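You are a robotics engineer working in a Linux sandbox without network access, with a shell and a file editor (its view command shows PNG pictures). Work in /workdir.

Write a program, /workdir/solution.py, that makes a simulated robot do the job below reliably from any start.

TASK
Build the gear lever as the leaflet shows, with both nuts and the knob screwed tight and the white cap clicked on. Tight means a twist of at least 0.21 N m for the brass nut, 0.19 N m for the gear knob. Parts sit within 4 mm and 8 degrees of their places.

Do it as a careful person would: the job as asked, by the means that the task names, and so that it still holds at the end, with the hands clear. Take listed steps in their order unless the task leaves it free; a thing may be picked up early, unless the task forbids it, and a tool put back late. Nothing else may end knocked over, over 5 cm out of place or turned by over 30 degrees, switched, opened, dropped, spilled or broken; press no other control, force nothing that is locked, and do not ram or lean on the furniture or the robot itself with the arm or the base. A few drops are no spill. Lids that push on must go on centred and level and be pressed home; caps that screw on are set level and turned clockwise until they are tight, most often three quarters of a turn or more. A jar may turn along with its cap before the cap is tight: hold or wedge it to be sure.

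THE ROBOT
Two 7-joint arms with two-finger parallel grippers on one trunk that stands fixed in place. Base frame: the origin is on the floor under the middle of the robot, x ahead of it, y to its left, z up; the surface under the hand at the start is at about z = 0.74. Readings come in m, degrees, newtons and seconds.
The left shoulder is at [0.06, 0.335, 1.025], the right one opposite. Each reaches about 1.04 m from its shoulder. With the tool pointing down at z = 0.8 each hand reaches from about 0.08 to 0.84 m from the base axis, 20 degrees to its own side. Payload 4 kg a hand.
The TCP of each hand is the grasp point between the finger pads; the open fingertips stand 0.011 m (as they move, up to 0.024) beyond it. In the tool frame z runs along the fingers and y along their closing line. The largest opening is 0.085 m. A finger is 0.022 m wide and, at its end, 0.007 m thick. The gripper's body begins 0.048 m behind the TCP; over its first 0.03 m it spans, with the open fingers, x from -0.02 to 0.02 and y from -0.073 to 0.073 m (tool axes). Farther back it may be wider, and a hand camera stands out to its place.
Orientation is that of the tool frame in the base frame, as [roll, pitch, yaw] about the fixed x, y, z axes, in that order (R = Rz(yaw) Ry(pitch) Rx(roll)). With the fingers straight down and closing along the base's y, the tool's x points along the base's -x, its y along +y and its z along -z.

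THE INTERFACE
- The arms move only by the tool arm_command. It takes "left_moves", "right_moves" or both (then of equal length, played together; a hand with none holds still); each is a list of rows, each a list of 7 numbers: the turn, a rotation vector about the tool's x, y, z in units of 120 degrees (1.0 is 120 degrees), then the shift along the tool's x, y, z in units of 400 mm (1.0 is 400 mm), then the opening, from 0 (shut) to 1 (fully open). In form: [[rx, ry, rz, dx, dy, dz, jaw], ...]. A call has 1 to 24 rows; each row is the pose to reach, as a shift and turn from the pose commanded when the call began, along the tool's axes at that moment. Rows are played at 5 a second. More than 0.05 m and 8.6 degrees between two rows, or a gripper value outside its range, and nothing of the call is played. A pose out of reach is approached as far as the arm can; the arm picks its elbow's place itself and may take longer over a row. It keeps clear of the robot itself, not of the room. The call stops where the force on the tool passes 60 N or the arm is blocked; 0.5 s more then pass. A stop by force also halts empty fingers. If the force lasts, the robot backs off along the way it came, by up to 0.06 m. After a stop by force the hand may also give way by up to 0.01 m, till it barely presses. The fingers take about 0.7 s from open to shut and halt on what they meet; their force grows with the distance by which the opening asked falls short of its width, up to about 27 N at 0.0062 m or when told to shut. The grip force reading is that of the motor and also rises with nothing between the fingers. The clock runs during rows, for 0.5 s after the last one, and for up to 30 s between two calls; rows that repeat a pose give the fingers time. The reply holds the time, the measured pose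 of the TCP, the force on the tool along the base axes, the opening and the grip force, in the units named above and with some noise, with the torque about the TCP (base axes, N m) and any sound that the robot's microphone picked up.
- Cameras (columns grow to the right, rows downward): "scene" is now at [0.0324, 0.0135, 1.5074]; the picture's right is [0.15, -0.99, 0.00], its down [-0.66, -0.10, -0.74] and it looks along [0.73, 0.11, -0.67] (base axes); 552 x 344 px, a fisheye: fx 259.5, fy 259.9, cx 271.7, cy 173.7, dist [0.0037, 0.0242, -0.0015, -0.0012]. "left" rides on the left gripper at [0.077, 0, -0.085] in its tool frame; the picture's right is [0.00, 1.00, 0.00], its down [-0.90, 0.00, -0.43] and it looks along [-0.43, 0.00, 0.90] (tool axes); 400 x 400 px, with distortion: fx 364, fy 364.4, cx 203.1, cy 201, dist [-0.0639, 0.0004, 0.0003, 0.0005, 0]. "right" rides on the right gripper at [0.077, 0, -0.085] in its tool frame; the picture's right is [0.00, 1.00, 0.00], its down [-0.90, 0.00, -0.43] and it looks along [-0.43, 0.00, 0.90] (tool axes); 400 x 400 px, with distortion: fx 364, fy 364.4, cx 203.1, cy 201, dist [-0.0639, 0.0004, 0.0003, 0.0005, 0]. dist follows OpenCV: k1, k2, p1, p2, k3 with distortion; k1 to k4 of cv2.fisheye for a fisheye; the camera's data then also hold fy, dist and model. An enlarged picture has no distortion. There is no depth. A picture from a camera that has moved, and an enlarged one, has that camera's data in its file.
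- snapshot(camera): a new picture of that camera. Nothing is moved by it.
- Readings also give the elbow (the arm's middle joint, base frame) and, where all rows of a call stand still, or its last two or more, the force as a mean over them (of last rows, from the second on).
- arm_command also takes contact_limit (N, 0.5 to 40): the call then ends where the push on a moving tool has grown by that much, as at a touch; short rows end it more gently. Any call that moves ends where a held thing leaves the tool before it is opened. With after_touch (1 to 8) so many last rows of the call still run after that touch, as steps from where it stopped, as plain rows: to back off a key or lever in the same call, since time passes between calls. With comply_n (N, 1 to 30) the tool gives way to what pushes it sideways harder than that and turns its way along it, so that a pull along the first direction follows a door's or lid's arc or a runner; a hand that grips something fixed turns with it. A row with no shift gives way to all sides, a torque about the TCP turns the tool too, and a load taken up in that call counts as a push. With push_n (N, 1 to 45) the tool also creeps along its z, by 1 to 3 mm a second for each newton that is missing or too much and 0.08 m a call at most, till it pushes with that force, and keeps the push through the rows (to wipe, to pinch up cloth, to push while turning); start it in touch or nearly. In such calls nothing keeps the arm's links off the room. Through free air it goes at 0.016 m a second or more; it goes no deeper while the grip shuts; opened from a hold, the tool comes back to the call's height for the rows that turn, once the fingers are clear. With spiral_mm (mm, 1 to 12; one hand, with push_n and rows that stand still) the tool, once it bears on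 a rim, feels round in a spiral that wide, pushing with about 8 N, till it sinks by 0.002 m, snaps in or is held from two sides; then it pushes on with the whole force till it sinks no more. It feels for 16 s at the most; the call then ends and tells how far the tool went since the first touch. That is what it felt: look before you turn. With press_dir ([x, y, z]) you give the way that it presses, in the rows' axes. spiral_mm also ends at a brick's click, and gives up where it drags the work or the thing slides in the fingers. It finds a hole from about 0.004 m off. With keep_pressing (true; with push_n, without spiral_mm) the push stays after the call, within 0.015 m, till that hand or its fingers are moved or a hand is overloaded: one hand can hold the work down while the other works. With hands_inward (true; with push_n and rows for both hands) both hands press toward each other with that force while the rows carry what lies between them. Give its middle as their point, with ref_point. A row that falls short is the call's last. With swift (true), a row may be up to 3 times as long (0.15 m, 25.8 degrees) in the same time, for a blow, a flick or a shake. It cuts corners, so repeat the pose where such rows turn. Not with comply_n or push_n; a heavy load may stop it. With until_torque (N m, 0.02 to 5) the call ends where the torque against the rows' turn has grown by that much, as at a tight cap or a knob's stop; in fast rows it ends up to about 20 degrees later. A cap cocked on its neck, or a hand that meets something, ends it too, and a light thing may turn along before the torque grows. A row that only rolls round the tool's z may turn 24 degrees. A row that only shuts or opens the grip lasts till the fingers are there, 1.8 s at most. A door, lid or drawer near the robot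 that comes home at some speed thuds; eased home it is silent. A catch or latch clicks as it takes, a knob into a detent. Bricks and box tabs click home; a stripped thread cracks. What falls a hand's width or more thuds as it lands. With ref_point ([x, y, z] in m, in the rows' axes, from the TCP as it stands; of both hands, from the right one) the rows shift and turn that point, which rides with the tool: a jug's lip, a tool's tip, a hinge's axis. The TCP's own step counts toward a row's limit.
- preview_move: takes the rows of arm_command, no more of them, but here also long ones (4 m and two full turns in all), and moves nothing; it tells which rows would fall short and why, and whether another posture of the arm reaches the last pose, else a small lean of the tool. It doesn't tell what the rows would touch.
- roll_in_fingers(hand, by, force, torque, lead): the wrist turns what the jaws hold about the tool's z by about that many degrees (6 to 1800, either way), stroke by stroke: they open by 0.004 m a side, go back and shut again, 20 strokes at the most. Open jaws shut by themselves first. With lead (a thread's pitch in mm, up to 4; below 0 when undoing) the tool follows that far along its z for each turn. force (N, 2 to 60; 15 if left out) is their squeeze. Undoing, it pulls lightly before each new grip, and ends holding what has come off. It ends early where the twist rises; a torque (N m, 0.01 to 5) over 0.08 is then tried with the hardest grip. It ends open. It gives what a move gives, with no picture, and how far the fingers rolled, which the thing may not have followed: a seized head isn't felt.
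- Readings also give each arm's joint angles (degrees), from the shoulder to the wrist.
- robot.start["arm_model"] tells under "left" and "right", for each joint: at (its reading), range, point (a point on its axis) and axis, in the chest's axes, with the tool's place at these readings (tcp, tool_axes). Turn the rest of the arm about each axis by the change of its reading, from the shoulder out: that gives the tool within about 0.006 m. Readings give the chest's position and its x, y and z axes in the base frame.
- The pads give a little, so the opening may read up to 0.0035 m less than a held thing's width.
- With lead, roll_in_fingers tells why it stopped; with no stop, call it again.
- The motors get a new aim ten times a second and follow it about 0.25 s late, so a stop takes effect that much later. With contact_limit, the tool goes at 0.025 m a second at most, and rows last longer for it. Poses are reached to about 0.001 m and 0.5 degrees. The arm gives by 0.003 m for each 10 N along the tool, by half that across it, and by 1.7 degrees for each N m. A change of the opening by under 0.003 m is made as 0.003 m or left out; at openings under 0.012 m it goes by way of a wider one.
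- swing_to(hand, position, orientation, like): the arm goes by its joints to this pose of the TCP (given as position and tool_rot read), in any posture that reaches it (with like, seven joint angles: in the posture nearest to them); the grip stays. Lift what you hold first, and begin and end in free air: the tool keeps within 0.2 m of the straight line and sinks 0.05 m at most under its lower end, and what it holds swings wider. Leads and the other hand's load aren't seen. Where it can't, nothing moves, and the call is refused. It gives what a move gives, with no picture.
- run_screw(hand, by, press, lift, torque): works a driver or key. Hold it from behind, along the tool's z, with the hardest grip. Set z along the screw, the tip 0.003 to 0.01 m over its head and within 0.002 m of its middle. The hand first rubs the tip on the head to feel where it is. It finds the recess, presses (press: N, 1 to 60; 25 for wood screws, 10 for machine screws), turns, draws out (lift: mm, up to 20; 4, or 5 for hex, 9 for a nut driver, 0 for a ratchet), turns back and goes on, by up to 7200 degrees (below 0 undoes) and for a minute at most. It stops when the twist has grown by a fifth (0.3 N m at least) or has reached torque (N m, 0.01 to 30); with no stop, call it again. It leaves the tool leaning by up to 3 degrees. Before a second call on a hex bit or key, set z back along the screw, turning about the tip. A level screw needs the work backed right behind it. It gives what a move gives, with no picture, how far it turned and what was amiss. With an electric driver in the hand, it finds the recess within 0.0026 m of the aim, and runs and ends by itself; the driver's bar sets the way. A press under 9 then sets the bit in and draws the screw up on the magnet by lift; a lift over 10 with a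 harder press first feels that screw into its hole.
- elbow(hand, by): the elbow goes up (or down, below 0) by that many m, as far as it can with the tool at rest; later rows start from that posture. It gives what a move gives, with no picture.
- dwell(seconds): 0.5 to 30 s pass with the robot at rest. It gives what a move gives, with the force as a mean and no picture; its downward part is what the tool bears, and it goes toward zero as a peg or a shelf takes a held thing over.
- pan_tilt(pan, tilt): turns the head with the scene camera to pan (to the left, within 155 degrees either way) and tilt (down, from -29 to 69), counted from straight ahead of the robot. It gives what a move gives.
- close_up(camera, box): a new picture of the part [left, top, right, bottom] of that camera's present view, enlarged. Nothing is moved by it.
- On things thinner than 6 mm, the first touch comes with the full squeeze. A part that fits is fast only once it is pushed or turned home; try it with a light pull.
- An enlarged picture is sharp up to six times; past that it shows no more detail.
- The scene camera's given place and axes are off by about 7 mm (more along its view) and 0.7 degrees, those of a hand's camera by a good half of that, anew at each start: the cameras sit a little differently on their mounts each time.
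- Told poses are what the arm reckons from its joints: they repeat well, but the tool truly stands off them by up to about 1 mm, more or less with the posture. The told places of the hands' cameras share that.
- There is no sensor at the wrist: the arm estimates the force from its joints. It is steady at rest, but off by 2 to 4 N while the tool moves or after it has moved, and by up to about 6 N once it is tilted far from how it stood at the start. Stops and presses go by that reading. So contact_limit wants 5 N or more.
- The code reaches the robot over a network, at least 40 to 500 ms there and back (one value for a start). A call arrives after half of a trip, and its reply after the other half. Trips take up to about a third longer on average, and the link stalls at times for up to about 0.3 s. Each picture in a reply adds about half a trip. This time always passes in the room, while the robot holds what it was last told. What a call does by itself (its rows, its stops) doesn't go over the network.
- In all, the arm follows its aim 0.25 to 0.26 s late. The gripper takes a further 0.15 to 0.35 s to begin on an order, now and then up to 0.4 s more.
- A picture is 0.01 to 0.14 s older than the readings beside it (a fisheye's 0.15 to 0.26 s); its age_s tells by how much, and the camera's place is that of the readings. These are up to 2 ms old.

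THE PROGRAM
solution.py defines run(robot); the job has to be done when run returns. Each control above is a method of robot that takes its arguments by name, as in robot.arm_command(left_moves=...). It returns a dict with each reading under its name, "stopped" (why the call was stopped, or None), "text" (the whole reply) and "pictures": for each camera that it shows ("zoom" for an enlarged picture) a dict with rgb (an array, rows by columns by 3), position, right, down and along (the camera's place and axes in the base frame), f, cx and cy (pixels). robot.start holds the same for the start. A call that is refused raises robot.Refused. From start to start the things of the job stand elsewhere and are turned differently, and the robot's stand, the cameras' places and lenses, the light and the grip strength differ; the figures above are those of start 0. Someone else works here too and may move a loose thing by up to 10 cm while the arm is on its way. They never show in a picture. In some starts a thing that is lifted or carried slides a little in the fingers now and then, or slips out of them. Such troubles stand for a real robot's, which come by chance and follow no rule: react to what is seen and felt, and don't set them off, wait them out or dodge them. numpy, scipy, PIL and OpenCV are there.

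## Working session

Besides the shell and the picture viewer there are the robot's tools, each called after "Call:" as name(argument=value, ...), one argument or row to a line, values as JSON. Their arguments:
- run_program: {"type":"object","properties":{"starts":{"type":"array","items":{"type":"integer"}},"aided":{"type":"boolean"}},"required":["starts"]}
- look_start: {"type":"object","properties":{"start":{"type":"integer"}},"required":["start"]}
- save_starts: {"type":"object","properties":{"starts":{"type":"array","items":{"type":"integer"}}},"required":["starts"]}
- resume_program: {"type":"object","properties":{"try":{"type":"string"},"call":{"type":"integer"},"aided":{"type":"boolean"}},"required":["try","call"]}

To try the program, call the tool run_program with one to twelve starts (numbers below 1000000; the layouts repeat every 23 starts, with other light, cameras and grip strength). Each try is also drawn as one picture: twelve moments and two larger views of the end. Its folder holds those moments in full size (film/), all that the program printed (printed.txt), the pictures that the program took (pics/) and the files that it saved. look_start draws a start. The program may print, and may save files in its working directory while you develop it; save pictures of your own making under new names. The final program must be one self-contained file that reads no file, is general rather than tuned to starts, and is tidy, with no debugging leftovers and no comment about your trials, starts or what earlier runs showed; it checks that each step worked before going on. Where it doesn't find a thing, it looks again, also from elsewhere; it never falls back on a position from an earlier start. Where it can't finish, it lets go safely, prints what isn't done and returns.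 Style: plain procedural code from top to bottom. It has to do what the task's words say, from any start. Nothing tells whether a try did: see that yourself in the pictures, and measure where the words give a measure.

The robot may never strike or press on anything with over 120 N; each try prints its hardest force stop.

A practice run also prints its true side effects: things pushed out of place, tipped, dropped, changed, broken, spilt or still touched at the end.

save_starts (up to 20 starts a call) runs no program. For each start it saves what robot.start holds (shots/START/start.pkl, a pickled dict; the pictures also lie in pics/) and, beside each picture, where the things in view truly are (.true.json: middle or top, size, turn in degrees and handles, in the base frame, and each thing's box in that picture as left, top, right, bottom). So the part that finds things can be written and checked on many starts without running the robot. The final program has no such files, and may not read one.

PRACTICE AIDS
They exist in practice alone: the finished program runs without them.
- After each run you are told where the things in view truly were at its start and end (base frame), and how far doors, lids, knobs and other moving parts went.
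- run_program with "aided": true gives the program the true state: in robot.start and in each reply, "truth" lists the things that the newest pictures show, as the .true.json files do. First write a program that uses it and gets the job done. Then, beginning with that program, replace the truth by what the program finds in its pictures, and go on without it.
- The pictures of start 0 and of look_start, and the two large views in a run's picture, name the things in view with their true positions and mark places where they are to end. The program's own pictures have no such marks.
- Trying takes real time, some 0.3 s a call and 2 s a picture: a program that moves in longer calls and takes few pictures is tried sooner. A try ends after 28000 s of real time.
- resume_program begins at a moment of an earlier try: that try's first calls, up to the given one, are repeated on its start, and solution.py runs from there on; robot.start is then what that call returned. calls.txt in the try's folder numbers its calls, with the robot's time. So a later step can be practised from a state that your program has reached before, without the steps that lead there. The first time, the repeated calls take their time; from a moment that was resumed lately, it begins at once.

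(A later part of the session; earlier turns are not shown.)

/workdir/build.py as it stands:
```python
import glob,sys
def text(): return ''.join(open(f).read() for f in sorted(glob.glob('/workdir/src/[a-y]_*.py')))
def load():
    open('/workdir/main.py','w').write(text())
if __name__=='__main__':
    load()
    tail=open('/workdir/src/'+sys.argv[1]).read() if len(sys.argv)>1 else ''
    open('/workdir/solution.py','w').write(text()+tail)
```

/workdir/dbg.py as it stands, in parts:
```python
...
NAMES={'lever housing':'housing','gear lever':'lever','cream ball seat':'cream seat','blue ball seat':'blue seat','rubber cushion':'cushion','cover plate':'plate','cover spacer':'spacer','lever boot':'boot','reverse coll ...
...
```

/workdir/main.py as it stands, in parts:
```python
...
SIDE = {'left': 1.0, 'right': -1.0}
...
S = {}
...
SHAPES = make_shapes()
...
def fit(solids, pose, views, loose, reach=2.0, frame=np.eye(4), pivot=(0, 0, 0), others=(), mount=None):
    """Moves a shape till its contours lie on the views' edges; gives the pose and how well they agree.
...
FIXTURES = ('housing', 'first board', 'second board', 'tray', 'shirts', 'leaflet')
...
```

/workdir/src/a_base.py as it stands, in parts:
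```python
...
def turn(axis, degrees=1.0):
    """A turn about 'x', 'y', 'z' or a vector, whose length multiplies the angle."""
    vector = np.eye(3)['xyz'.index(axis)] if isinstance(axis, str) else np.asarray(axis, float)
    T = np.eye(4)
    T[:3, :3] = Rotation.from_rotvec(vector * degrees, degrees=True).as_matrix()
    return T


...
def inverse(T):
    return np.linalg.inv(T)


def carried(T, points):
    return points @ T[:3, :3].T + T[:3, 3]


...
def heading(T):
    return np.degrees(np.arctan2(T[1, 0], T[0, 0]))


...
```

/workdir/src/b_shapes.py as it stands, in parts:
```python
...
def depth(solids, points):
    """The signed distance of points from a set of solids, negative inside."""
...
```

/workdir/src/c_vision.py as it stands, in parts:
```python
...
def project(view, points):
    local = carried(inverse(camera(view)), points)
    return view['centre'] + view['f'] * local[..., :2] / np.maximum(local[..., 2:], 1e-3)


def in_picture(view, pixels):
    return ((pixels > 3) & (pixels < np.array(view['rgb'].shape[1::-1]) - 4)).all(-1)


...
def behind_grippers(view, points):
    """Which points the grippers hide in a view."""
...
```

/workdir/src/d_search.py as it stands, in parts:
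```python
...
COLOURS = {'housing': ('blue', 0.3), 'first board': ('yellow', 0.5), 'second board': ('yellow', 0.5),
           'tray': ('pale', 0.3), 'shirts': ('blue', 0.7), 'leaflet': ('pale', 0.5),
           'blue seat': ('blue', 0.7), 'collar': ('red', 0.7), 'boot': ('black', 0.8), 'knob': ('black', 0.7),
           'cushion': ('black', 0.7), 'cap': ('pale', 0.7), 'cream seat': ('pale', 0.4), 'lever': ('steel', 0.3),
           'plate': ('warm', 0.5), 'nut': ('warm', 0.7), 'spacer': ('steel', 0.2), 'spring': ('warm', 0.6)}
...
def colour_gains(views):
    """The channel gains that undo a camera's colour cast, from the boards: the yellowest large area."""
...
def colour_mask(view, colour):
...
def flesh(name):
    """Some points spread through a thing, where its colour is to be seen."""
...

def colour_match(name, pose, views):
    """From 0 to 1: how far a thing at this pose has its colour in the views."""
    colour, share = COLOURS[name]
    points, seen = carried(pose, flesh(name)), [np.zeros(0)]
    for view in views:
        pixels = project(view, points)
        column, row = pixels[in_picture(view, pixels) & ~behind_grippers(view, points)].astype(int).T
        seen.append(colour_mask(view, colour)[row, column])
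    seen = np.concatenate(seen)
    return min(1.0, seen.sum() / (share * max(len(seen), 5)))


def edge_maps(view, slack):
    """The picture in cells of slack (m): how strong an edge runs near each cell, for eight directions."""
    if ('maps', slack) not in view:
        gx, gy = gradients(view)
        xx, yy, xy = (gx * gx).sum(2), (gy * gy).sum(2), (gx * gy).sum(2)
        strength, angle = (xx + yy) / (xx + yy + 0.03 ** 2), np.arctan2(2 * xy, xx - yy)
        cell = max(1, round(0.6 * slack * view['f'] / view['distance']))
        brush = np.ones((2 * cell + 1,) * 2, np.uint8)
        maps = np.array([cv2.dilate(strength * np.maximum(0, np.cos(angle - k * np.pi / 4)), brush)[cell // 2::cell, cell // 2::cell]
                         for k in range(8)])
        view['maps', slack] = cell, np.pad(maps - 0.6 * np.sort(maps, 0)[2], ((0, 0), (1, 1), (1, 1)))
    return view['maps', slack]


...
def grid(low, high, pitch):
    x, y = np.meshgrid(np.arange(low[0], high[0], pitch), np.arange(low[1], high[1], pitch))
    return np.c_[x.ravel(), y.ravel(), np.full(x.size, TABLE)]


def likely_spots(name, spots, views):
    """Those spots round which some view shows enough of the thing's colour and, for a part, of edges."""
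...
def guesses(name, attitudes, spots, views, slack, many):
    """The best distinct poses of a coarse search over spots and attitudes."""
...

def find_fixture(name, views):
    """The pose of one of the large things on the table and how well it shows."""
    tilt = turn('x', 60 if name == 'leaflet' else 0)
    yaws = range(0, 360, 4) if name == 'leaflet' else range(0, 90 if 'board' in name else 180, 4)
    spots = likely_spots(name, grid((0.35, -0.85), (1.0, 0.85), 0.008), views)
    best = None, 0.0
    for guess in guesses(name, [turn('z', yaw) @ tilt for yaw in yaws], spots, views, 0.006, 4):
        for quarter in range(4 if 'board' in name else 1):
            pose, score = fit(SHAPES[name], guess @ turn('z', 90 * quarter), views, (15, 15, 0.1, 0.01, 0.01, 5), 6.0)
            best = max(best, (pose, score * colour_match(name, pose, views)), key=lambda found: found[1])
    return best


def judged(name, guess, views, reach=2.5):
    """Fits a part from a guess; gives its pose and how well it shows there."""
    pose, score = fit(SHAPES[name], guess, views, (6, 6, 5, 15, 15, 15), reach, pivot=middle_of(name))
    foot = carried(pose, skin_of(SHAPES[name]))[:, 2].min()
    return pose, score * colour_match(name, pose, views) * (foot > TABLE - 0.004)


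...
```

```bash
cd /workdir; cat mont.py; cat solution.py | head -80; python3 - <<'E'
from dbg import *
D=pickle.load(open('survey3.pkl','rb'))
print(D['T'][:30])
im=[v['rgb'][:,:,::-1] for v in D['V']]
cv2.imwrite('/tmp/s.png',np.vstack([np.hstack([cv2.resize(i,(520,520)) for i in im[:3]]),np.hstack([cv2.resize(i,(520,520)) for i in im[3:]])]))
E
```

```text
import sys, cv2, numpy as np
def mont(files, out, cols=2, size=None, label=True):
    ims=[cv2.imread(f) if isinstance(f,str) else f for f in files]
    if size: ims=[cv2.resize(i,(size,int(size*i.shape[0]/i.shape[1])),interpolation=cv2.INTER_AREA if size<i.shape[1] else cv2.INTER_CUBIC) for i in ims]
    h=max(i.shape[0] for i in ims); w=max(i.shape[1] for i in ims)
    rows=(len(ims)+cols-1)//cols
    M=np.zeros((rows*h,cols*w,3),np.uint8)
    for k,i in enumerate(ims):
        i=i.copy()
        if label and isinstance(files[k],str): cv2.putText(i,files[k].split('/')[-1][:-4] if 'shots' not in files[k] else files[k].split('/')[1],(3,14),0,0.5,(0,255,255),1)
        M[k//cols*h:k//cols*h+i.shape[0],k%cols*w:k%cols*w+i.shape[1]]=i
    cv2.imwrite(out,M)
if __name__=='__main__':
    mont(sys.argv[4:], sys.argv[1], int(sys.argv[2]), int(sys.argv[3]) or None)
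import sys
sys.path.insert(0,'/workdir')
from dv import *
def tr(name): return [(t['centre'],t['yaw'],t['tilt'],t['foot_top_z']) for t in S['truth'].get(name,[])]
def foot(t): return [*t['centre'][:2],t['foot_top_z'][0]]
def pick(h,name,p,yaw,w,tipz,toolyaw,grip=0,lift=1.0,fitit=True):
    R=tool_axes(toolyaw); g=np.array(p)+[0,0,tipz+tip(w)]
    move(h,[g[0],g[1],0.98],R,opening=w+0.02); move(h,g+[0,0,0.05],R)
    move(h,g,R,step=0.02); jaws(h,grip); print(name,'grip',st(h)); P,Q=tcp(h)
    rel=(Q.T@(np.array(p)-P),Q.T@turn(UP,yaw))
    move(h,[g[0],g[1],lift],R,step=0.03)
    if not fitit: return rel
    P,Q=tcp(h); pose=(P+Q@rel[0],Q@rel[1]); c=pose[0]+pose[1][:,2]*0.012
    v=look(h,c,0.08)
    pose2,sc=fit(SH[name],pose,[v],(2,0.3,0.3,1,1,5),frame=Q)
    print(' inhand',(Q.T@(pose2[0]-pose[0])*1000).round(2),Rotation.from_matrix(pose2[1]@pose[1].T).as_rotvec(degrees=True).round(1),round(sc,2))
    save('h_'+name.replace(' ',''),draw(v,SH[name],pose2,sc=1))
    return (Q.T@(pose2[0]-P)+[0.0008,0,0],Q.T@pose2[1])
def run(robot):
    init(robot); H,S['mount'],T=pickle.load(open('/workdir/state2.pkl','rb')); h='left'
    hy=np.degrees(np.arctan2(H[1][1,0],H[1][0,0]))
    def put(name,rel,target,toolyaw,above,down,w,**o):
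        R=tool_axes(toolyaw); g=target-R@rel[0]
        move(h,[g[0],g[1],tcp(h)[0][2]],R); move(h,g+[0,0,above],R); print(' above',st(h))
        move(h,g+[0,0,down],R,step=0.005,contact_limit=10); print(' down %.1f'%((tcp(h)[0][2]-g[2])*1000),st(h)[:110])
        return g
    def leave(name,w):
        r=jaws(h,w+0.012)
        p,R=tcp(h); move(h,[p[0],p[1],1.02],R,step=0.03); v=look(h,H[0]+[0,0,0.1],0.2); print(' truth',tr(name))
    def rest(hh): move(hh,[0.5,0.36*SIDE[hh],1.02],tool_axes(0))
    def bring(name,t,w,tipz,grip=0):
        rest('left'); rel=pick('right',name,foot(t),0,w,tipz,0,grip=grip,lift=0.9,fitit=False); R=tool_axes(0); p=np.array([0.5,-0.02,0.74]); g=p-R@rel[0]
        move('right',g+[0,0,0.1],R); move('right',g+[0,0,0.001],R,step=0.02); jaws('right',w+0.015); move('right',g+[0,0,0.15],R); rest('right'); return p
    rest('left'); t=T['cap'][0]; c=np.array(t['centre']); V=[]
    for yaw,lean in ((10,45),(-90,20),(100,20)):
        R=tool_axes(10,lean)@turn(UP,yaw-10); move('right',campose(c,0.24,R),R); V.append(look('right',c,0.08))
    best=[]
    for az in range(0,360,45):
        R=turn(UP,az)@turn([0,1,0],37); best.append(fit(SH['cap'],(c-R[:,2]*0.0055,R),V,(8,8,8,20,20,1),frame=R,mount=None,reaches=(4,3,2,2,1.5,1,1,.6,.6)))
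    (p,R),sc=max(best,key=lambda b:b[1]); print(p,R[:,2],sc); save('cap',np.hstack([draw(v,SH['cap'],(p,R)) for v in V]))
    a=R[:,2]; y=unit(np.cross(UP,a)); G=np.c_[np.cross(y,-a),y,-a]
    if G[0,0]<0: G=G*[-1,-1,1]
    print(posture('right',c,G))
    g=c+a*(tip(0.03)-0.002); move('right',g+a*0.06,G,opening=0.046); move('right',g,G,step=0.01,contact_limit=12); jaws('right',0); print(st('right'))
    move('right',g+[0,0,0.12]); R=tool_axes(0); g=np.array([0.5,-0.02,0.74+0.0035+tip(0.03)])
    move('right',g+[0,0,0.1],R); move('right',g,R,step=0.02); jaws('right',0.045); move('right',g+[0,0,0.15],R); rest('right')
    move(h,[0.5,-0.02,0.95],R); _,T2=snap(h); print(T2['cap'])
    rel=pick(h,'cap',foot(T2['cap'][0]),0,0.03,0.003,0)
    g=put('cap',rel,H[0]+[0,0,0.189],hy,0.015,-0.002,0.03)
    for f in (5,10,15,20,25,30):
        r=call('arm_command',left_moves=[[0,0,0,0,0,0,0]]*5,push_n=f); look(h,H[0]+[0,0,0.19],0.06)
        print(f,'%.1f'%((tcp(h)[0][2]-g[2])*1000),r['left_contact_force'],tr('cap'),r['text'].split('head pan')[1][20:], [k for k in r if 'left' not in k and 'right' not in k])
    leave('cap',0.03)
[{'name': 'lever housing', 'centre': [0.645, 0.041, 0.792], 'size': [0.18, 0.12, 0.104], 'yaw': -159.0, 'tilt': 0, 'foot_top_z': [0.74, 0.844]}, {'name': 'gear lever', 'centre': [0.74, 0.369, 0.826], 'size': [0.03, 0.03, 0.152], 'yaw': -85.0, 'tilt': 0, 'foot_top_z': [0.75, 0.902]}, {'name': 'cream ball seat', 'centre': [0.665, 0.381, 0.759], 'size': [0.04, 0.04, 0.017], 'yaw': 74.0, 'tilt': 0, 'foot_top_z': [0.75, 0.767]}, {'name': 'blue ball seat', 'centre': [0.665, 0.174, 0.759], 'size': [0.04, 0.04, 0.017], 'yaw': 28.0, 'tilt': 0, 'foot_top_z': [0.75, 0.767]}, {'name': 'rubber cushion', 'centre': [0.596, 0.351, 0.754], 'size': [0.038, 0.038, 0.009], 'yaw':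 -85.0, 'tilt': 0, 'foot_top_z': [0.75, 0.759]}, {'name': 'cover plate', 'centre': [0.745, 0.271, 0.765], 'size': [0.132, 0.052, 0.017], 'yaw': -4.0, 'tilt': 15, 'foot_top_z': [0.747, 0.782]}, {'name': 'cover spacer', 'centre': [0.652, 0.252, 0.768], 'size': [0.016, 0.016, 0.037], 'yaw': 175.0, 'tilt': 0, 'foot_top_z': [0.75, 0.787]}, {'name': 'cover spacer', 'centre': [0.605, 0.424, 0.748], 'size': [0.016, 0.016, 0.037], 'yaw': 3.0, 'tilt': 90, 'foot_top_z': [0.737, 0.759]}, {'name': 'lever boot', 'centre': [0.577, -0.235, 0.766], 'size': [0.048, 0.048, 0.032], 'yaw': 47.0, 'tilt': 0, 'foot_top_z': [0.75, 0.782]}, {'name': 'reverse collar', 'centre': [0.603, -0.32, 0.758], 'size': [0.034, 0.034, 0.016], 'yaw': -125.0, 'tilt': 0, 'foot_top_z': [0.75, 0.766]}, {'name': 'collar spring', 'centre': [0.752, -0.325, 0.759], 'size': [0.017, 0.017, 0.018], 'yaw': -3.0, 'tilt': 0, 'foot_top_z': [0.75, 0.768]}, {'name': 'brass nut', 'centre': [0.606, -0.12, 0.754], 'size': [0.028, 0.028, 0.015], 'yaw': 0.0, 'tilt': 90, 'foot_top_z': [0.738, 0.77]}, {'name': 'brass nut', 'centre': [0.782, -0.222, 0.752], 'size': [0.028, 0.028, 0.015], 'yaw': -29.0, 'tilt': 42, 'foot_top_z': [0.734, 0.769]}, {'name': 'gear knob', 'centre': [0.761, -0.099, 0.76], 'size': [0.043, 0.043, 0.04], 'yaw': -85.0, 'tilt': 66, 'foot_top_z': [0.732, 0.788]}, {'name': 'gate cap', 'centre': [0.768, -0.281, 0.755], 'size': [0.03, 0.03, 0.011], 'yaw': -141.0, 'tilt': 0, 'foot_top_z': [0.75, 0.761]}, {'name': 'folded work t-shirt', 'centre': [0.687, -0.544, 0.769], 'size': [0.286, 0.372, 0.02], 'yaw': -89.0, 'tilt': 0, 'foot_top_z': [0.76, 0.779]}, {'name': 'folded work t-shirt', 'centre': [0.704, -0.539, 0.749], 'size': [0.286, 0.372, 0.02], 'yaw': -91.0, 'tilt': 0, 'foot_top_z': [0.736, 0.762]}, {'name': 'first yellow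 parts board', 'centre': [0.672, 0.283, 0.755], 'size': [0.24, 0.23, 0.03], 'yaw': -85.0, 'tilt': 0, 'foot_top_z': [0.74, 0.77]}, {'name': 'gear lever leaflet', 'centre': [0.932, 0.0, 0.873], 'size': [0.42, 0.193, 0.265], 'yaw': -90.0, 'tilt': 0, 'foot_top_z': [0.74, 1.005]}, {'name': 'blue work t-shirt', 'centre': [0.704, 0.607, 0.788], 'corners': [[0.579, 0.531, 0.757], [0.793, 0.494, 0.754], [0.828, 0.611, 0.771], [0.646, 0.698, 0.848]], 'top_z': 0.887, 'own_corners': [[0.72, 0.631, 0.811], [0.614, 0.581, 0.745], [0.69, 0.624, 0.745], [0.768, 0.49, 0.745]], 'lies_open': 0.13, 'neck': [0.719, 0.562, 0.75]}, {'name': 'second yellow parts board', 'centre': [0.658, -0.255, 0.751], 'size': [0.24, 0.23, 0.022], 'yaw': -90.0, 'tilt': 0, 'foot_top_z': [0.74, 0.762]}, {'name': 'wash basket', 'centre': [0.698, 0.6, 0.76], 'size': [0.31, 0.39, 0.04], 'yaw': -90.0, 'tilt': 0, 'foot_top_z': [0.74, 0.78]}]
```

View /tmp/s.png

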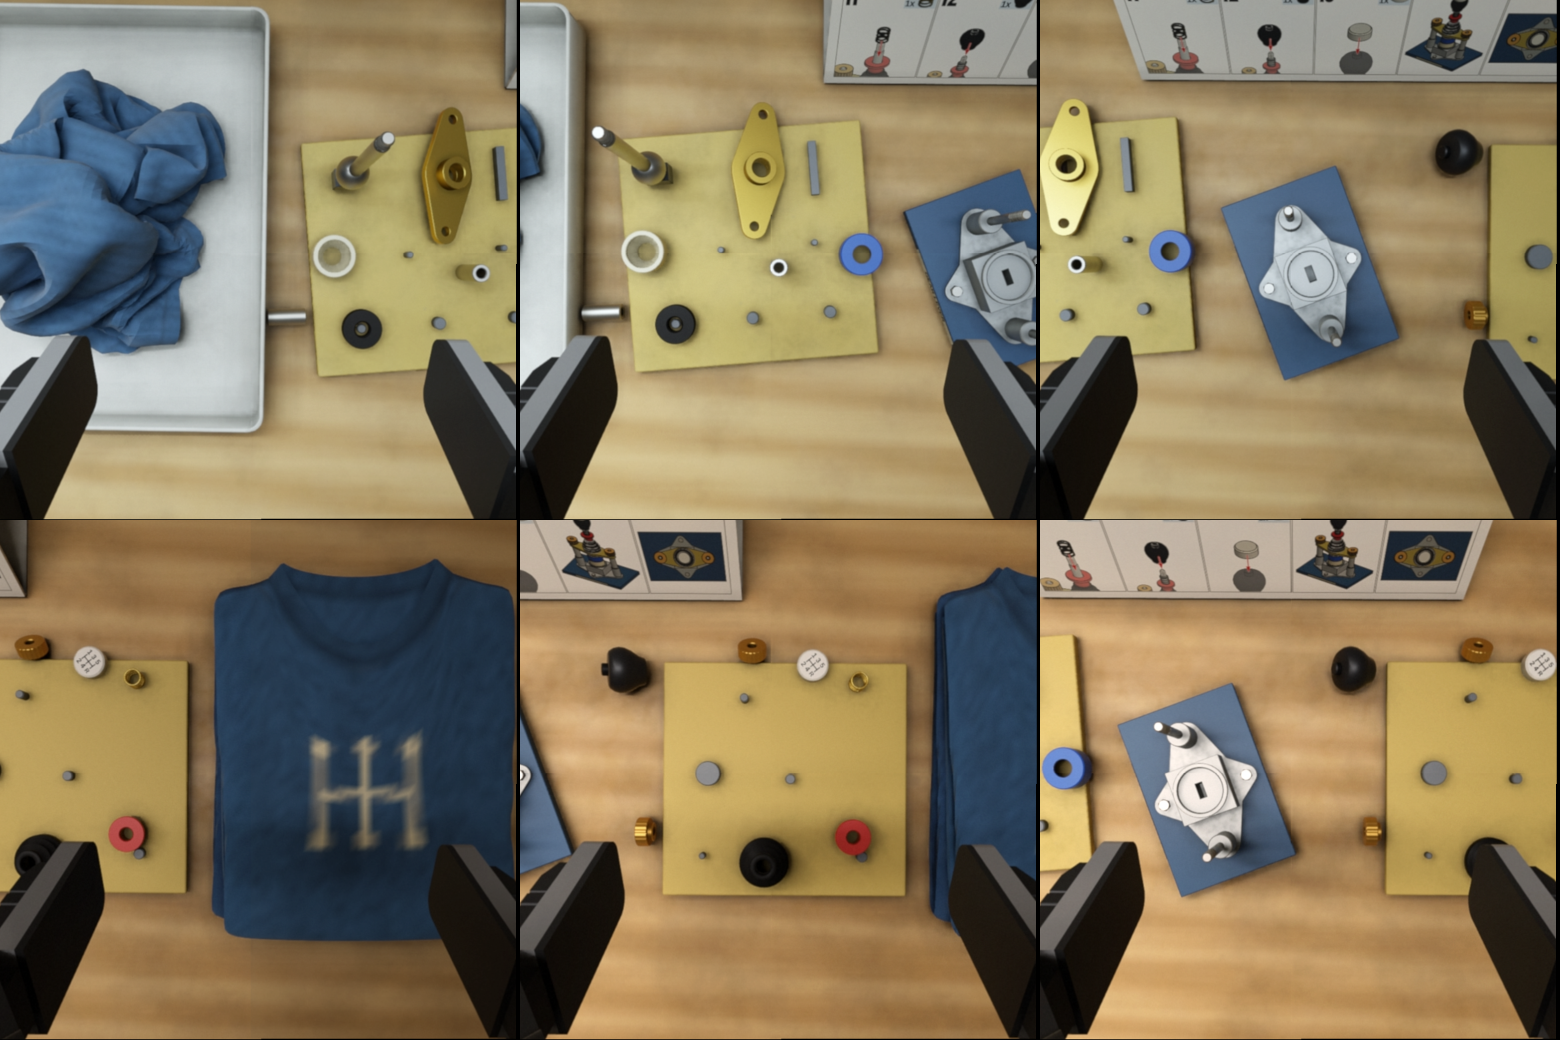

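View /workdir/start0/pics/000_scene.png

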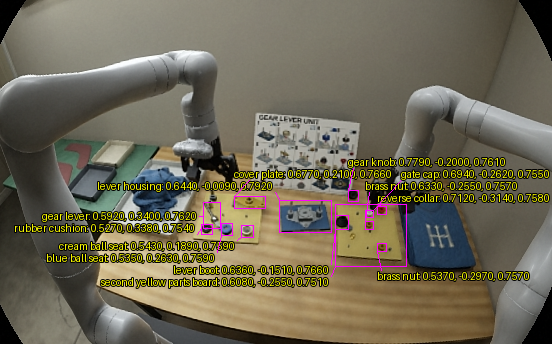

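```bash
cd /workdir; cat > /tmp/t1.py <<'E'
import sys; sys.path.insert(0,'/workdir')
from dbg import *
for s in map(int,sys.argv[1:]):
    D=pickle.load(open(f'/workdir/survey{s}.pkl','rb')); V=D['V']; S['mount']=D['mount']
    S['gains']={h:colour_gains([v for v in V if v['hand']==h]) for h in SIDE}
    print(s)
    for t in D['T']:
        if NAMES.get(t['name']) in FIXTURES: print('   ',t['name'],t['centre'],t['yaw'])
E
python3 /tmp/t1.py 0 1 2 3 4 5 6 7 8 9 10 11 | grep -v housing | awk '{printf "%s", $0; if (NR%7==0) printf "\n"}' | sed 's/yellow parts //g; s/folded work //g; s/gear lever //g; s/  */ /g'
python3 - <<'E'
from dbg import *
R=[]
for s in (0,1,7):
    D=pickle.load(open(f'survey{s}.pkl','rb'))
    R.append(np.hstack([cv2.resize(D['V'][i]['rgb'][:,:,::-1],(330,330),interpolation=cv2.INTER_AREA) for i in (0,1,2,5,4,3)]))
cv2.imwrite('/tmp/s.png',np.vstack(R))
E
```

```text
0 t-shirt [0.637, -0.544, 0.769] -89.0 t-shirt [0.654, -0.539, 0.749] -91.0 leaflet [0.884, 0.018, 0.873] -90.0 first board [0.604, 0.271, 0.755] -84.0 second board [0.608, -0.255, 0.751] -90.0 wash basket [0.648, 0.6, 0.76] -90.0
1 wash basket [0.698, 0.45, 0.76] -90.0 second board [0.662, -0.388, 0.751] -94.0 first board [0.645, 0.133, 0.755] -101.0 leaflet [0.925, -0.154, 0.873] -91.02 wash basket [0.748, 0.5, 0.76] -90.0
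 first board [0.738, 0.194, 0.755] -94.0 second board [0.708, -0.355, 0.751] -90.0 leaflet [0.976, -0.086, 0.873] -90.03 t-shirt [0.687, -0.544, 0.769] -89.0 t-shirt [0.704, -0.539, 0.749] -91.0 first board [0.672, 0.283, 0.755] -85.0
 leaflet [0.932, 0.0, 0.873] -90.0 second board [0.658, -0.255, 0.751] -90.0 wash basket [0.698, 0.6, 0.76] -90.04 first board [0.613, 0.235, 0.755] -85.0 t-shirt [0.637, -0.594, 0.769] -89.0 leaflet [0.887, -0.02, 0.873] -89.0
 second board [0.608, -0.305, 0.751] -90.0 wash basket [0.648, 0.55, 0.76] -90.05 t-shirt [0.687, -0.494, 0.769] -89.0 t-shirt [0.704, -0.489, 0.749] -91.0 first board [0.64, 0.338, 0.755] -93.0 second board [0.652, -0.194, 0.751] -94.0
 leaflet [0.928, -0.036, 0.873] -88.0 wash basket [0.698, 0.65, 0.76] -90.06 t-shirt [0.637, -0.544, 0.769] -89.0 t-shirt [0.654, -0.539, 0.749] -91.0 first board [0.613, 0.282, 0.755] -90.0 leaflet [0.861, -0.03, 0.873] -90.0
 second board [0.614, -0.252, 0.751] -89.0 wash basket [0.648, 0.6, 0.76] -90.07 second board [0.608, -0.405, 0.751] -90.0 first board [0.606, 0.134, 0.755] -92.0 leaflet [0.878, -0.004, 0.873] -93.0 wash basket [0.648, 0.451, 0.76] -90.0
 t-shirt [0.637, -0.694, 0.769] -89.08 t-shirt [0.687, -0.544, 0.769] -89.0 first board [0.648, 0.277, 0.755] -94.0 leaflet [0.94, 0.021, 0.873] -90.0 second board [0.658, -0.255, 0.751] -90.0 t-shirt [0.704, -0.539, 0.749] -91.0
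 wash basket [0.698, 0.6, 0.76] -90.09 wash basket [0.698, 0.5, 0.76] -90.0 first board [0.658, 0.195, 0.755] -90.0 second board [0.658, -0.355, 0.751] -90.0 leaflet [0.938, -0.165, 0.873] -91.010
 t-shirt [0.637, -0.594, 0.769] -89.0 first board [0.606, 0.24, 0.755] -90.0 leaflet [0.873, 0.075, 0.873] -92.0 second board [0.616, -0.273, 0.751] -89.0 t-shirt [0.654, -0.589, 0.749] -91.0 wash basket [0.648, 0.55, 0.76] -90.011
 t-shirt [0.637, -0.544, 0.769] -89.0 first board [0.593, 0.305, 0.755] -93.0 t-shirt [0.654, -0.539, 0.749] -91.0 second board [0.608, -0.255, 0.751] -90.0 leaflet [0.876, 0.012, 0.873] -90.0
```

View /tmp/s.png

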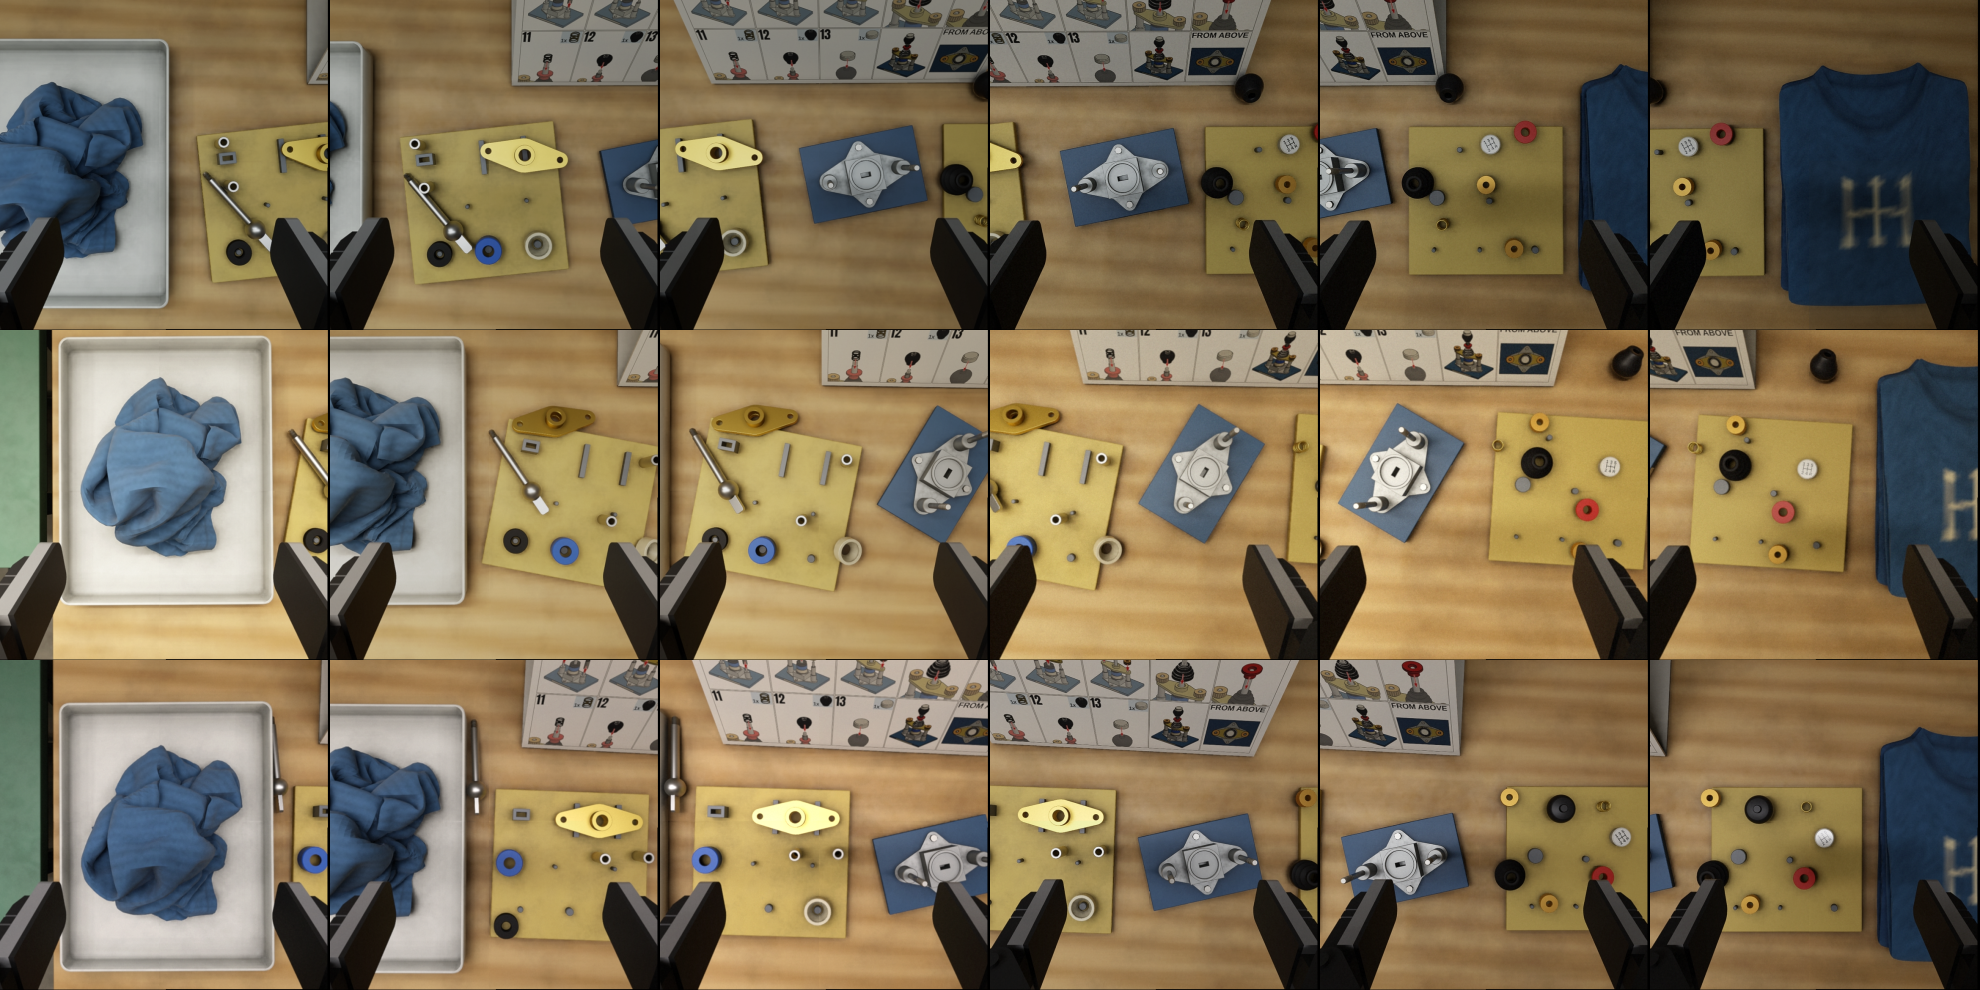

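```bash
cd /workdir; python3 - <<'E'
s=open('src/d_search.py').read()
a=s.index('def find_fixture'); b=s.index('def judged')
s=s[:a]+'''def find_fixture(names, views):
    """Which of these large things, all of one outline, shows best where nothing is known yet: name, pose, score."""
    name = names[0]
    spots = likely_spots(name, grid((0.35, -0.9), (1.0, 0.9), 0.008), views)
    for other, pose in S['fixtures'].items():
        spots = spots[depth(SHAPES[other][:1], carried(inverse(pose), spots)) > 0.06]
    tilt = turn('x', 60 if name == 'leaflet' else 0)
    yaws = range(-120, -60, 3) if name == 'leaflet' else range(0, 180, 3)
    best = None, None, 0.0
    for guess in guesses(name, [turn('z', yaw) @ tilt for yaw in yaws], spots, views, 0.006, 5):
        pose, score = fit(SHAPES[name], guess, views, (15, 15, 0.1, 0.01, 0.01, 5), 6.0)
        best = max(best, (name, pose, score * colour_match(name, pose, views)), key=lambda found: found[2])
    if 'board' in name and best[0]:
        choices = [(other, best[1] @ turn('z', yaw)) for other in names for yaw in range(0, 360, 90)]
        name, pose = max(choices, key=lambda c: fit(SHAPES[c[0]][1:], c[1], views, (3, 3, 0.1, 0.01, 0.01, 1))[1])
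        best = name, *fit(SHAPES[name], pose, views, (5, 5, 0.1, 0.01, 0.01, 2), 4.0)
    return best


def find_fixtures(views):
    """Finds the large things on the table that are not known yet."""
    for kind in ('housing', 'board', 'board', 'tray', 'shirts', 'leaflet'):
        names = [name for name in FIXTURES if kind in name and name not in S['fixtures']]
        name, pose, score = find_fixture(names, views) if names else (None, None, 0.0)
        if score > 0.1:
            S['fixtures'][name] = pose
            S.setdefault('sc', {})[name] = score


'''+s[b:]
open('src/d_search.py','w').write(s)
E
cat > /tmp/t1.py <<'E'
import sys; sys.path.insert(0,'/workdir')
from dbg import *
for s in map(int,sys.argv[1:]):
    D=pickle.load(open(f'/workdir/survey{s}.pkl','rb')); V=D['V']; S['mount']=D['mount']
    S['gains']={h:colour_gains([v for v in V if v['hand']==h]) for h in SIDE}; S['fixtures']={}
    out=[]; t0=time.time(); find_fixtures(V)
    for n in FIXTURES:
        pose=S['fixtures'].get(n); ts=[t for t in D['T'] if NAMES.get(t['name'])==n]
        if pose is None: out.append(n+' None'); continue
        e=min([np.linalg.norm((carried(pose,np.array([0,0.193,0])) if n=='leaflet' else pose[:3,3])[:2]-t['centre'][:2])*1000 for t in ts] or [-1])
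        out.append('%s %.2f e%.0f y%.0f'%(n[:6],S['sc'][n],e,(heading(pose)-(ts[0]['yaw'] if ts else -90)+90)%360-90))
    print(s,' | '.join(out),'%.0fs'%(time.time()-t0),flush=True)
    pickle.dump(S['fixtures'],open(f'/tmp/fix{s}.pkl','wb'))
E
export OMP_NUM_THREADS=1 OPENBLAS_NUM_THREADS=1; python3 /tmp/t1.py 0 1 2 3 4 5 > /tmp/o1 2>&1 & sleep 2; python3 /tmp/t1.py 6 7 8 9 10 11 > /tmp/o2 2>&1; wait; cat /tmp/o1 /tmp/o2
```

```text
0 housin 0.61 e1 y180 | first  0.36 e2 y0 | second 0.51 e1 y0 | tray 0.77 e5 y180 | shirts 0.25 e7 y179 | leafle 0.62 e2 y0 14s
1 housin 0.48 e2 y179 | first  0.12 e54 y181 | second 0.48 e1 y-0 | tray 0.49 e3 y180 | shirts 0.28 e-1 y266 | leafle 0.41 e44 y0 14s
2 housin 0.53 e1 y-1 | first  0.33 e1 y1 | second 0.44 e1 y-0 | tray 0.50 e1 y180 | shirts 0.17 e-1 y178 | leafle 0.71 e1 y0 14s
3 housin 0.53 e1 y179 | first  0.31 e4 y-0 | second 0.40 e0 y-0 | tray 0.59 e60 y269 | shirts 0.24 e8 y179 | leafle 0.54 e4 y-0 14s
4 housin 0.51 e1 y0 | first  0.46 e1 y-0 | second 0.46 e2 y-0 | tray 0.62 e2 y180 | shirts 0.34 e44 y92 | leafle 0.48 e87 y1 14s
5 housin 0.44 e1 y180 | first  0.27 e2 y-0 | second 0.43 e1 y0 | tray 0.72 e4 y179 | shirts 0.25 e53 y88 | leafle 0.51 e9 y0 13s
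6 housin 0.48 e1 y1 | first  0.44 e1 y-0 | second 0.37 e2 y-0 | tray 0.66 e1 y180 | shirts 0.27 e8 y178 | leafle 0.46 e2 y0 14s
7 housin 0.53 e1 y-1 | first  0.34 e2 y0 | second 0.46 e1 y-0 | tray 0.59 e1 y180 | shirts 0.28 e14 y179 | leafle 0.58 e3 y0 14s
8 housin 0.50 e2 y180 | first  0.40 e0 y0 | second 0.36 e2 y-0 | tray 0.77 e4 y180 | shirts 0.40 e8 y178 | leafle 0.61 e2 y0 14s
9 housin 0.44 e1 y180 | first  0.34 e2 y0 | second 0.44 e0 y0 | tray 0.60 e4 y180 | shirts 0.34 e-1 y180 | leafle 0.38 e5 y0 13s
10 housin 0.46 e1 y181 | first  0.32 e1 y0 | second 0.36 e2 y0 | tray 0.60 e1 y180 | shirts 0.30 e10 y181 | leafle 0.53 e92 y-0 13s
11 housin 0.47 e1 y0 | first  0.42 e1 y0 | second 0.47 e2 y0 | tray 0.75 e-1 y180 | shirts 0.28 e9 y182 | leafle 0.68 e2 y-0 13s
```

```bash
cd /workdir; python3 - <<'E'
s=open('src/d_search.py').read()
a=s.index('def colour_match'); b=s.index('def edge_maps')
s=s[:a]+'''def colour_share(colour, points, views):
    """How many of these points have the colour in the views, as a share of those that show."""
    seen = [np.zeros(0)]
    for view in views:
        pixels = project(view, points)
        column, row = pixels[in_picture(view, pixels) & ~behind_grippers(view, points)].astype(int).T
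        seen.append(colour_mask(view, colour)[row, column])
    seen = np.concatenate(seen)
    return seen.sum() / max(len(seen), 5)


def colour_match(name, pose, views):
    """From 0 to 1: how far a thing at this pose has its colour in the views."""
    colour, share = COLOURS[name]
    if name not in FIXTURES:
        return min(1.0, colour_share(colour, carried(pose, flesh(name)), views) / share)
    slab = SHAPES[name][0]
    point, _, face, outward = np.moveaxis(slab['edges'][slab['edges'][:, 2, 2] > 0.5], 1, 0)
    inside, outside = (colour_share(colour, carried(pose, point + way * outward), views) for way in (-0.012, 0.02))
    return max(0.0, inside - outside)


'''+s[b:]
s=s.replace("spots, views, 0.006, 5)","spots, views, 0.006, 8)")
open('src/d_search.py','w').write(s)
E
export OMP_NUM_THREADS=1 OPENBLAS_NUM_THREADS=1; sed -i 's/score > 0.1:/score > 0.06:/' src/d_search.py; python3 /tmp/t1.py 0 1 2 3 4 5 > /tmp/o1 2>&1 & sleep 2; python3 /tmp/t1.py 6 7 8 9 10 11 > /tmp/o2 2>&1; wait; cat /tmp/o1 /tmp/o2
python3 - <<'E'
from dbg import *
R=[]
for s in (1,3,4):
    D=pickle.load(open(f'survey{s}.pkl','rb')); V=D['V']; S['mount']=D['mount']
    S['gains']={h:colour_gains([v for v in V if v['hand']==h]) for h in SIDE}
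    row=[]
    for i in (0,1,2,5,4,3):
        v=V[i]; im=v['rgb'][:,:,::-1]//3
        im[colour_mask(v,'pale')]=(255,255,255); im[colour_mask(v,'yellow')]=(0,255,255); im[colour_mask(v,'blue')]=(255,0,0)
        row.append(cv2.resize(im,(260,260),interpolation=cv2.INTER_AREA))
    R.append(np.hstack(row))
cv2.imwrite('/tmp/s.png',np.vstack(R))
E
```

```text
0 housin 0.57 e1 y180 | first  0.36 e2 y0 | second 0.51 e1 y0 | tray 0.77 e5 y180 | shirts 0.21 e7 y179 | leafle 0.46 e2 y0 19s
1 housin 0.44 e2 y179 | first  0.18 e6 y4 | second 0.48 e1 y-0 | tray 0.49 e3 y180 | shirts 0.21 e-1 y181 | leafle 0.25 e44 y0 21s
2 housin 0.46 e1 y-1 | first  0.33 e1 y1 | second 0.44 e1 y-0 | tray 0.49 e1 y180 | shirts 0.06 e-1 y178 | leafle 0.63 e1 y0 19s
3 housin 0.48 e1 y179 | first  0.31 e4 y-0 | second 0.40 e0 y-0 | tray 0.36 e60 y269 | shirts 0.20 e8 y179 | leafle 0.51 e4 y-0 18s
4 housin 0.47 e1 y0 | first  0.46 e1 y-0 | second 0.46 e2 y-0 | tray 0.62 e2 y180 | shirts 0.28 e11 y181 | leafle 0.22 e42 y0 18s
5 housin 0.40 e1 y180 | first  0.27 e2 y-0 | second 0.43 e1 y0 | tray 0.71 e4 y179 | shirts 0.18 e11 y182 | leafle 0.41 e9 y0 16s
6 housin 0.35 e1 y1 | first  0.44 e1 y-0 | second 0.37 e2 y-0 | tray 0.66 e1 y180 | shirts 0.23 e8 y178 | leafle 0.38 e2 y0 20s
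7 housin 0.49 e1 y-1 | first  0.34 e2 y0 | second 0.46 e1 y-0 | tray 0.56 e1 y180 | shirts 0.25 e14 y179 | leafle 0.47 e3 y0 20s
8 housin 0.46 e2 y180 | first  0.40 e0 y0 | second 0.37 e2 y-0 | tray 0.75 e4 y180 | shirts 0.34 e8 y178 | leafle 0.50 e2 y0 18s
9 housin 0.40 e1 y180 | first  0.34 e2 y0 | second 0.44 e0 y0 | tray 0.60 e4 y180 | shirts 0.29 e-1 y180 | leafle 0.33 e5 y0 17s
10 housin 0.42 e1 y181 | first  0.32 e1 y0 | second 0.36 e2 y0 | tray 0.60 e1 y180 | shirts 0.28 e10 y181 | leafle 0.21 e3 y1 17s
11 housin 0.43 e1 y0 | first  0.42 e1 y0 | second 0.48 e2 y0 | tray 0.75 e-1 y180 | shirts 0.24 e9 y182 | leafle 0.55 e2 y-0 18s
```

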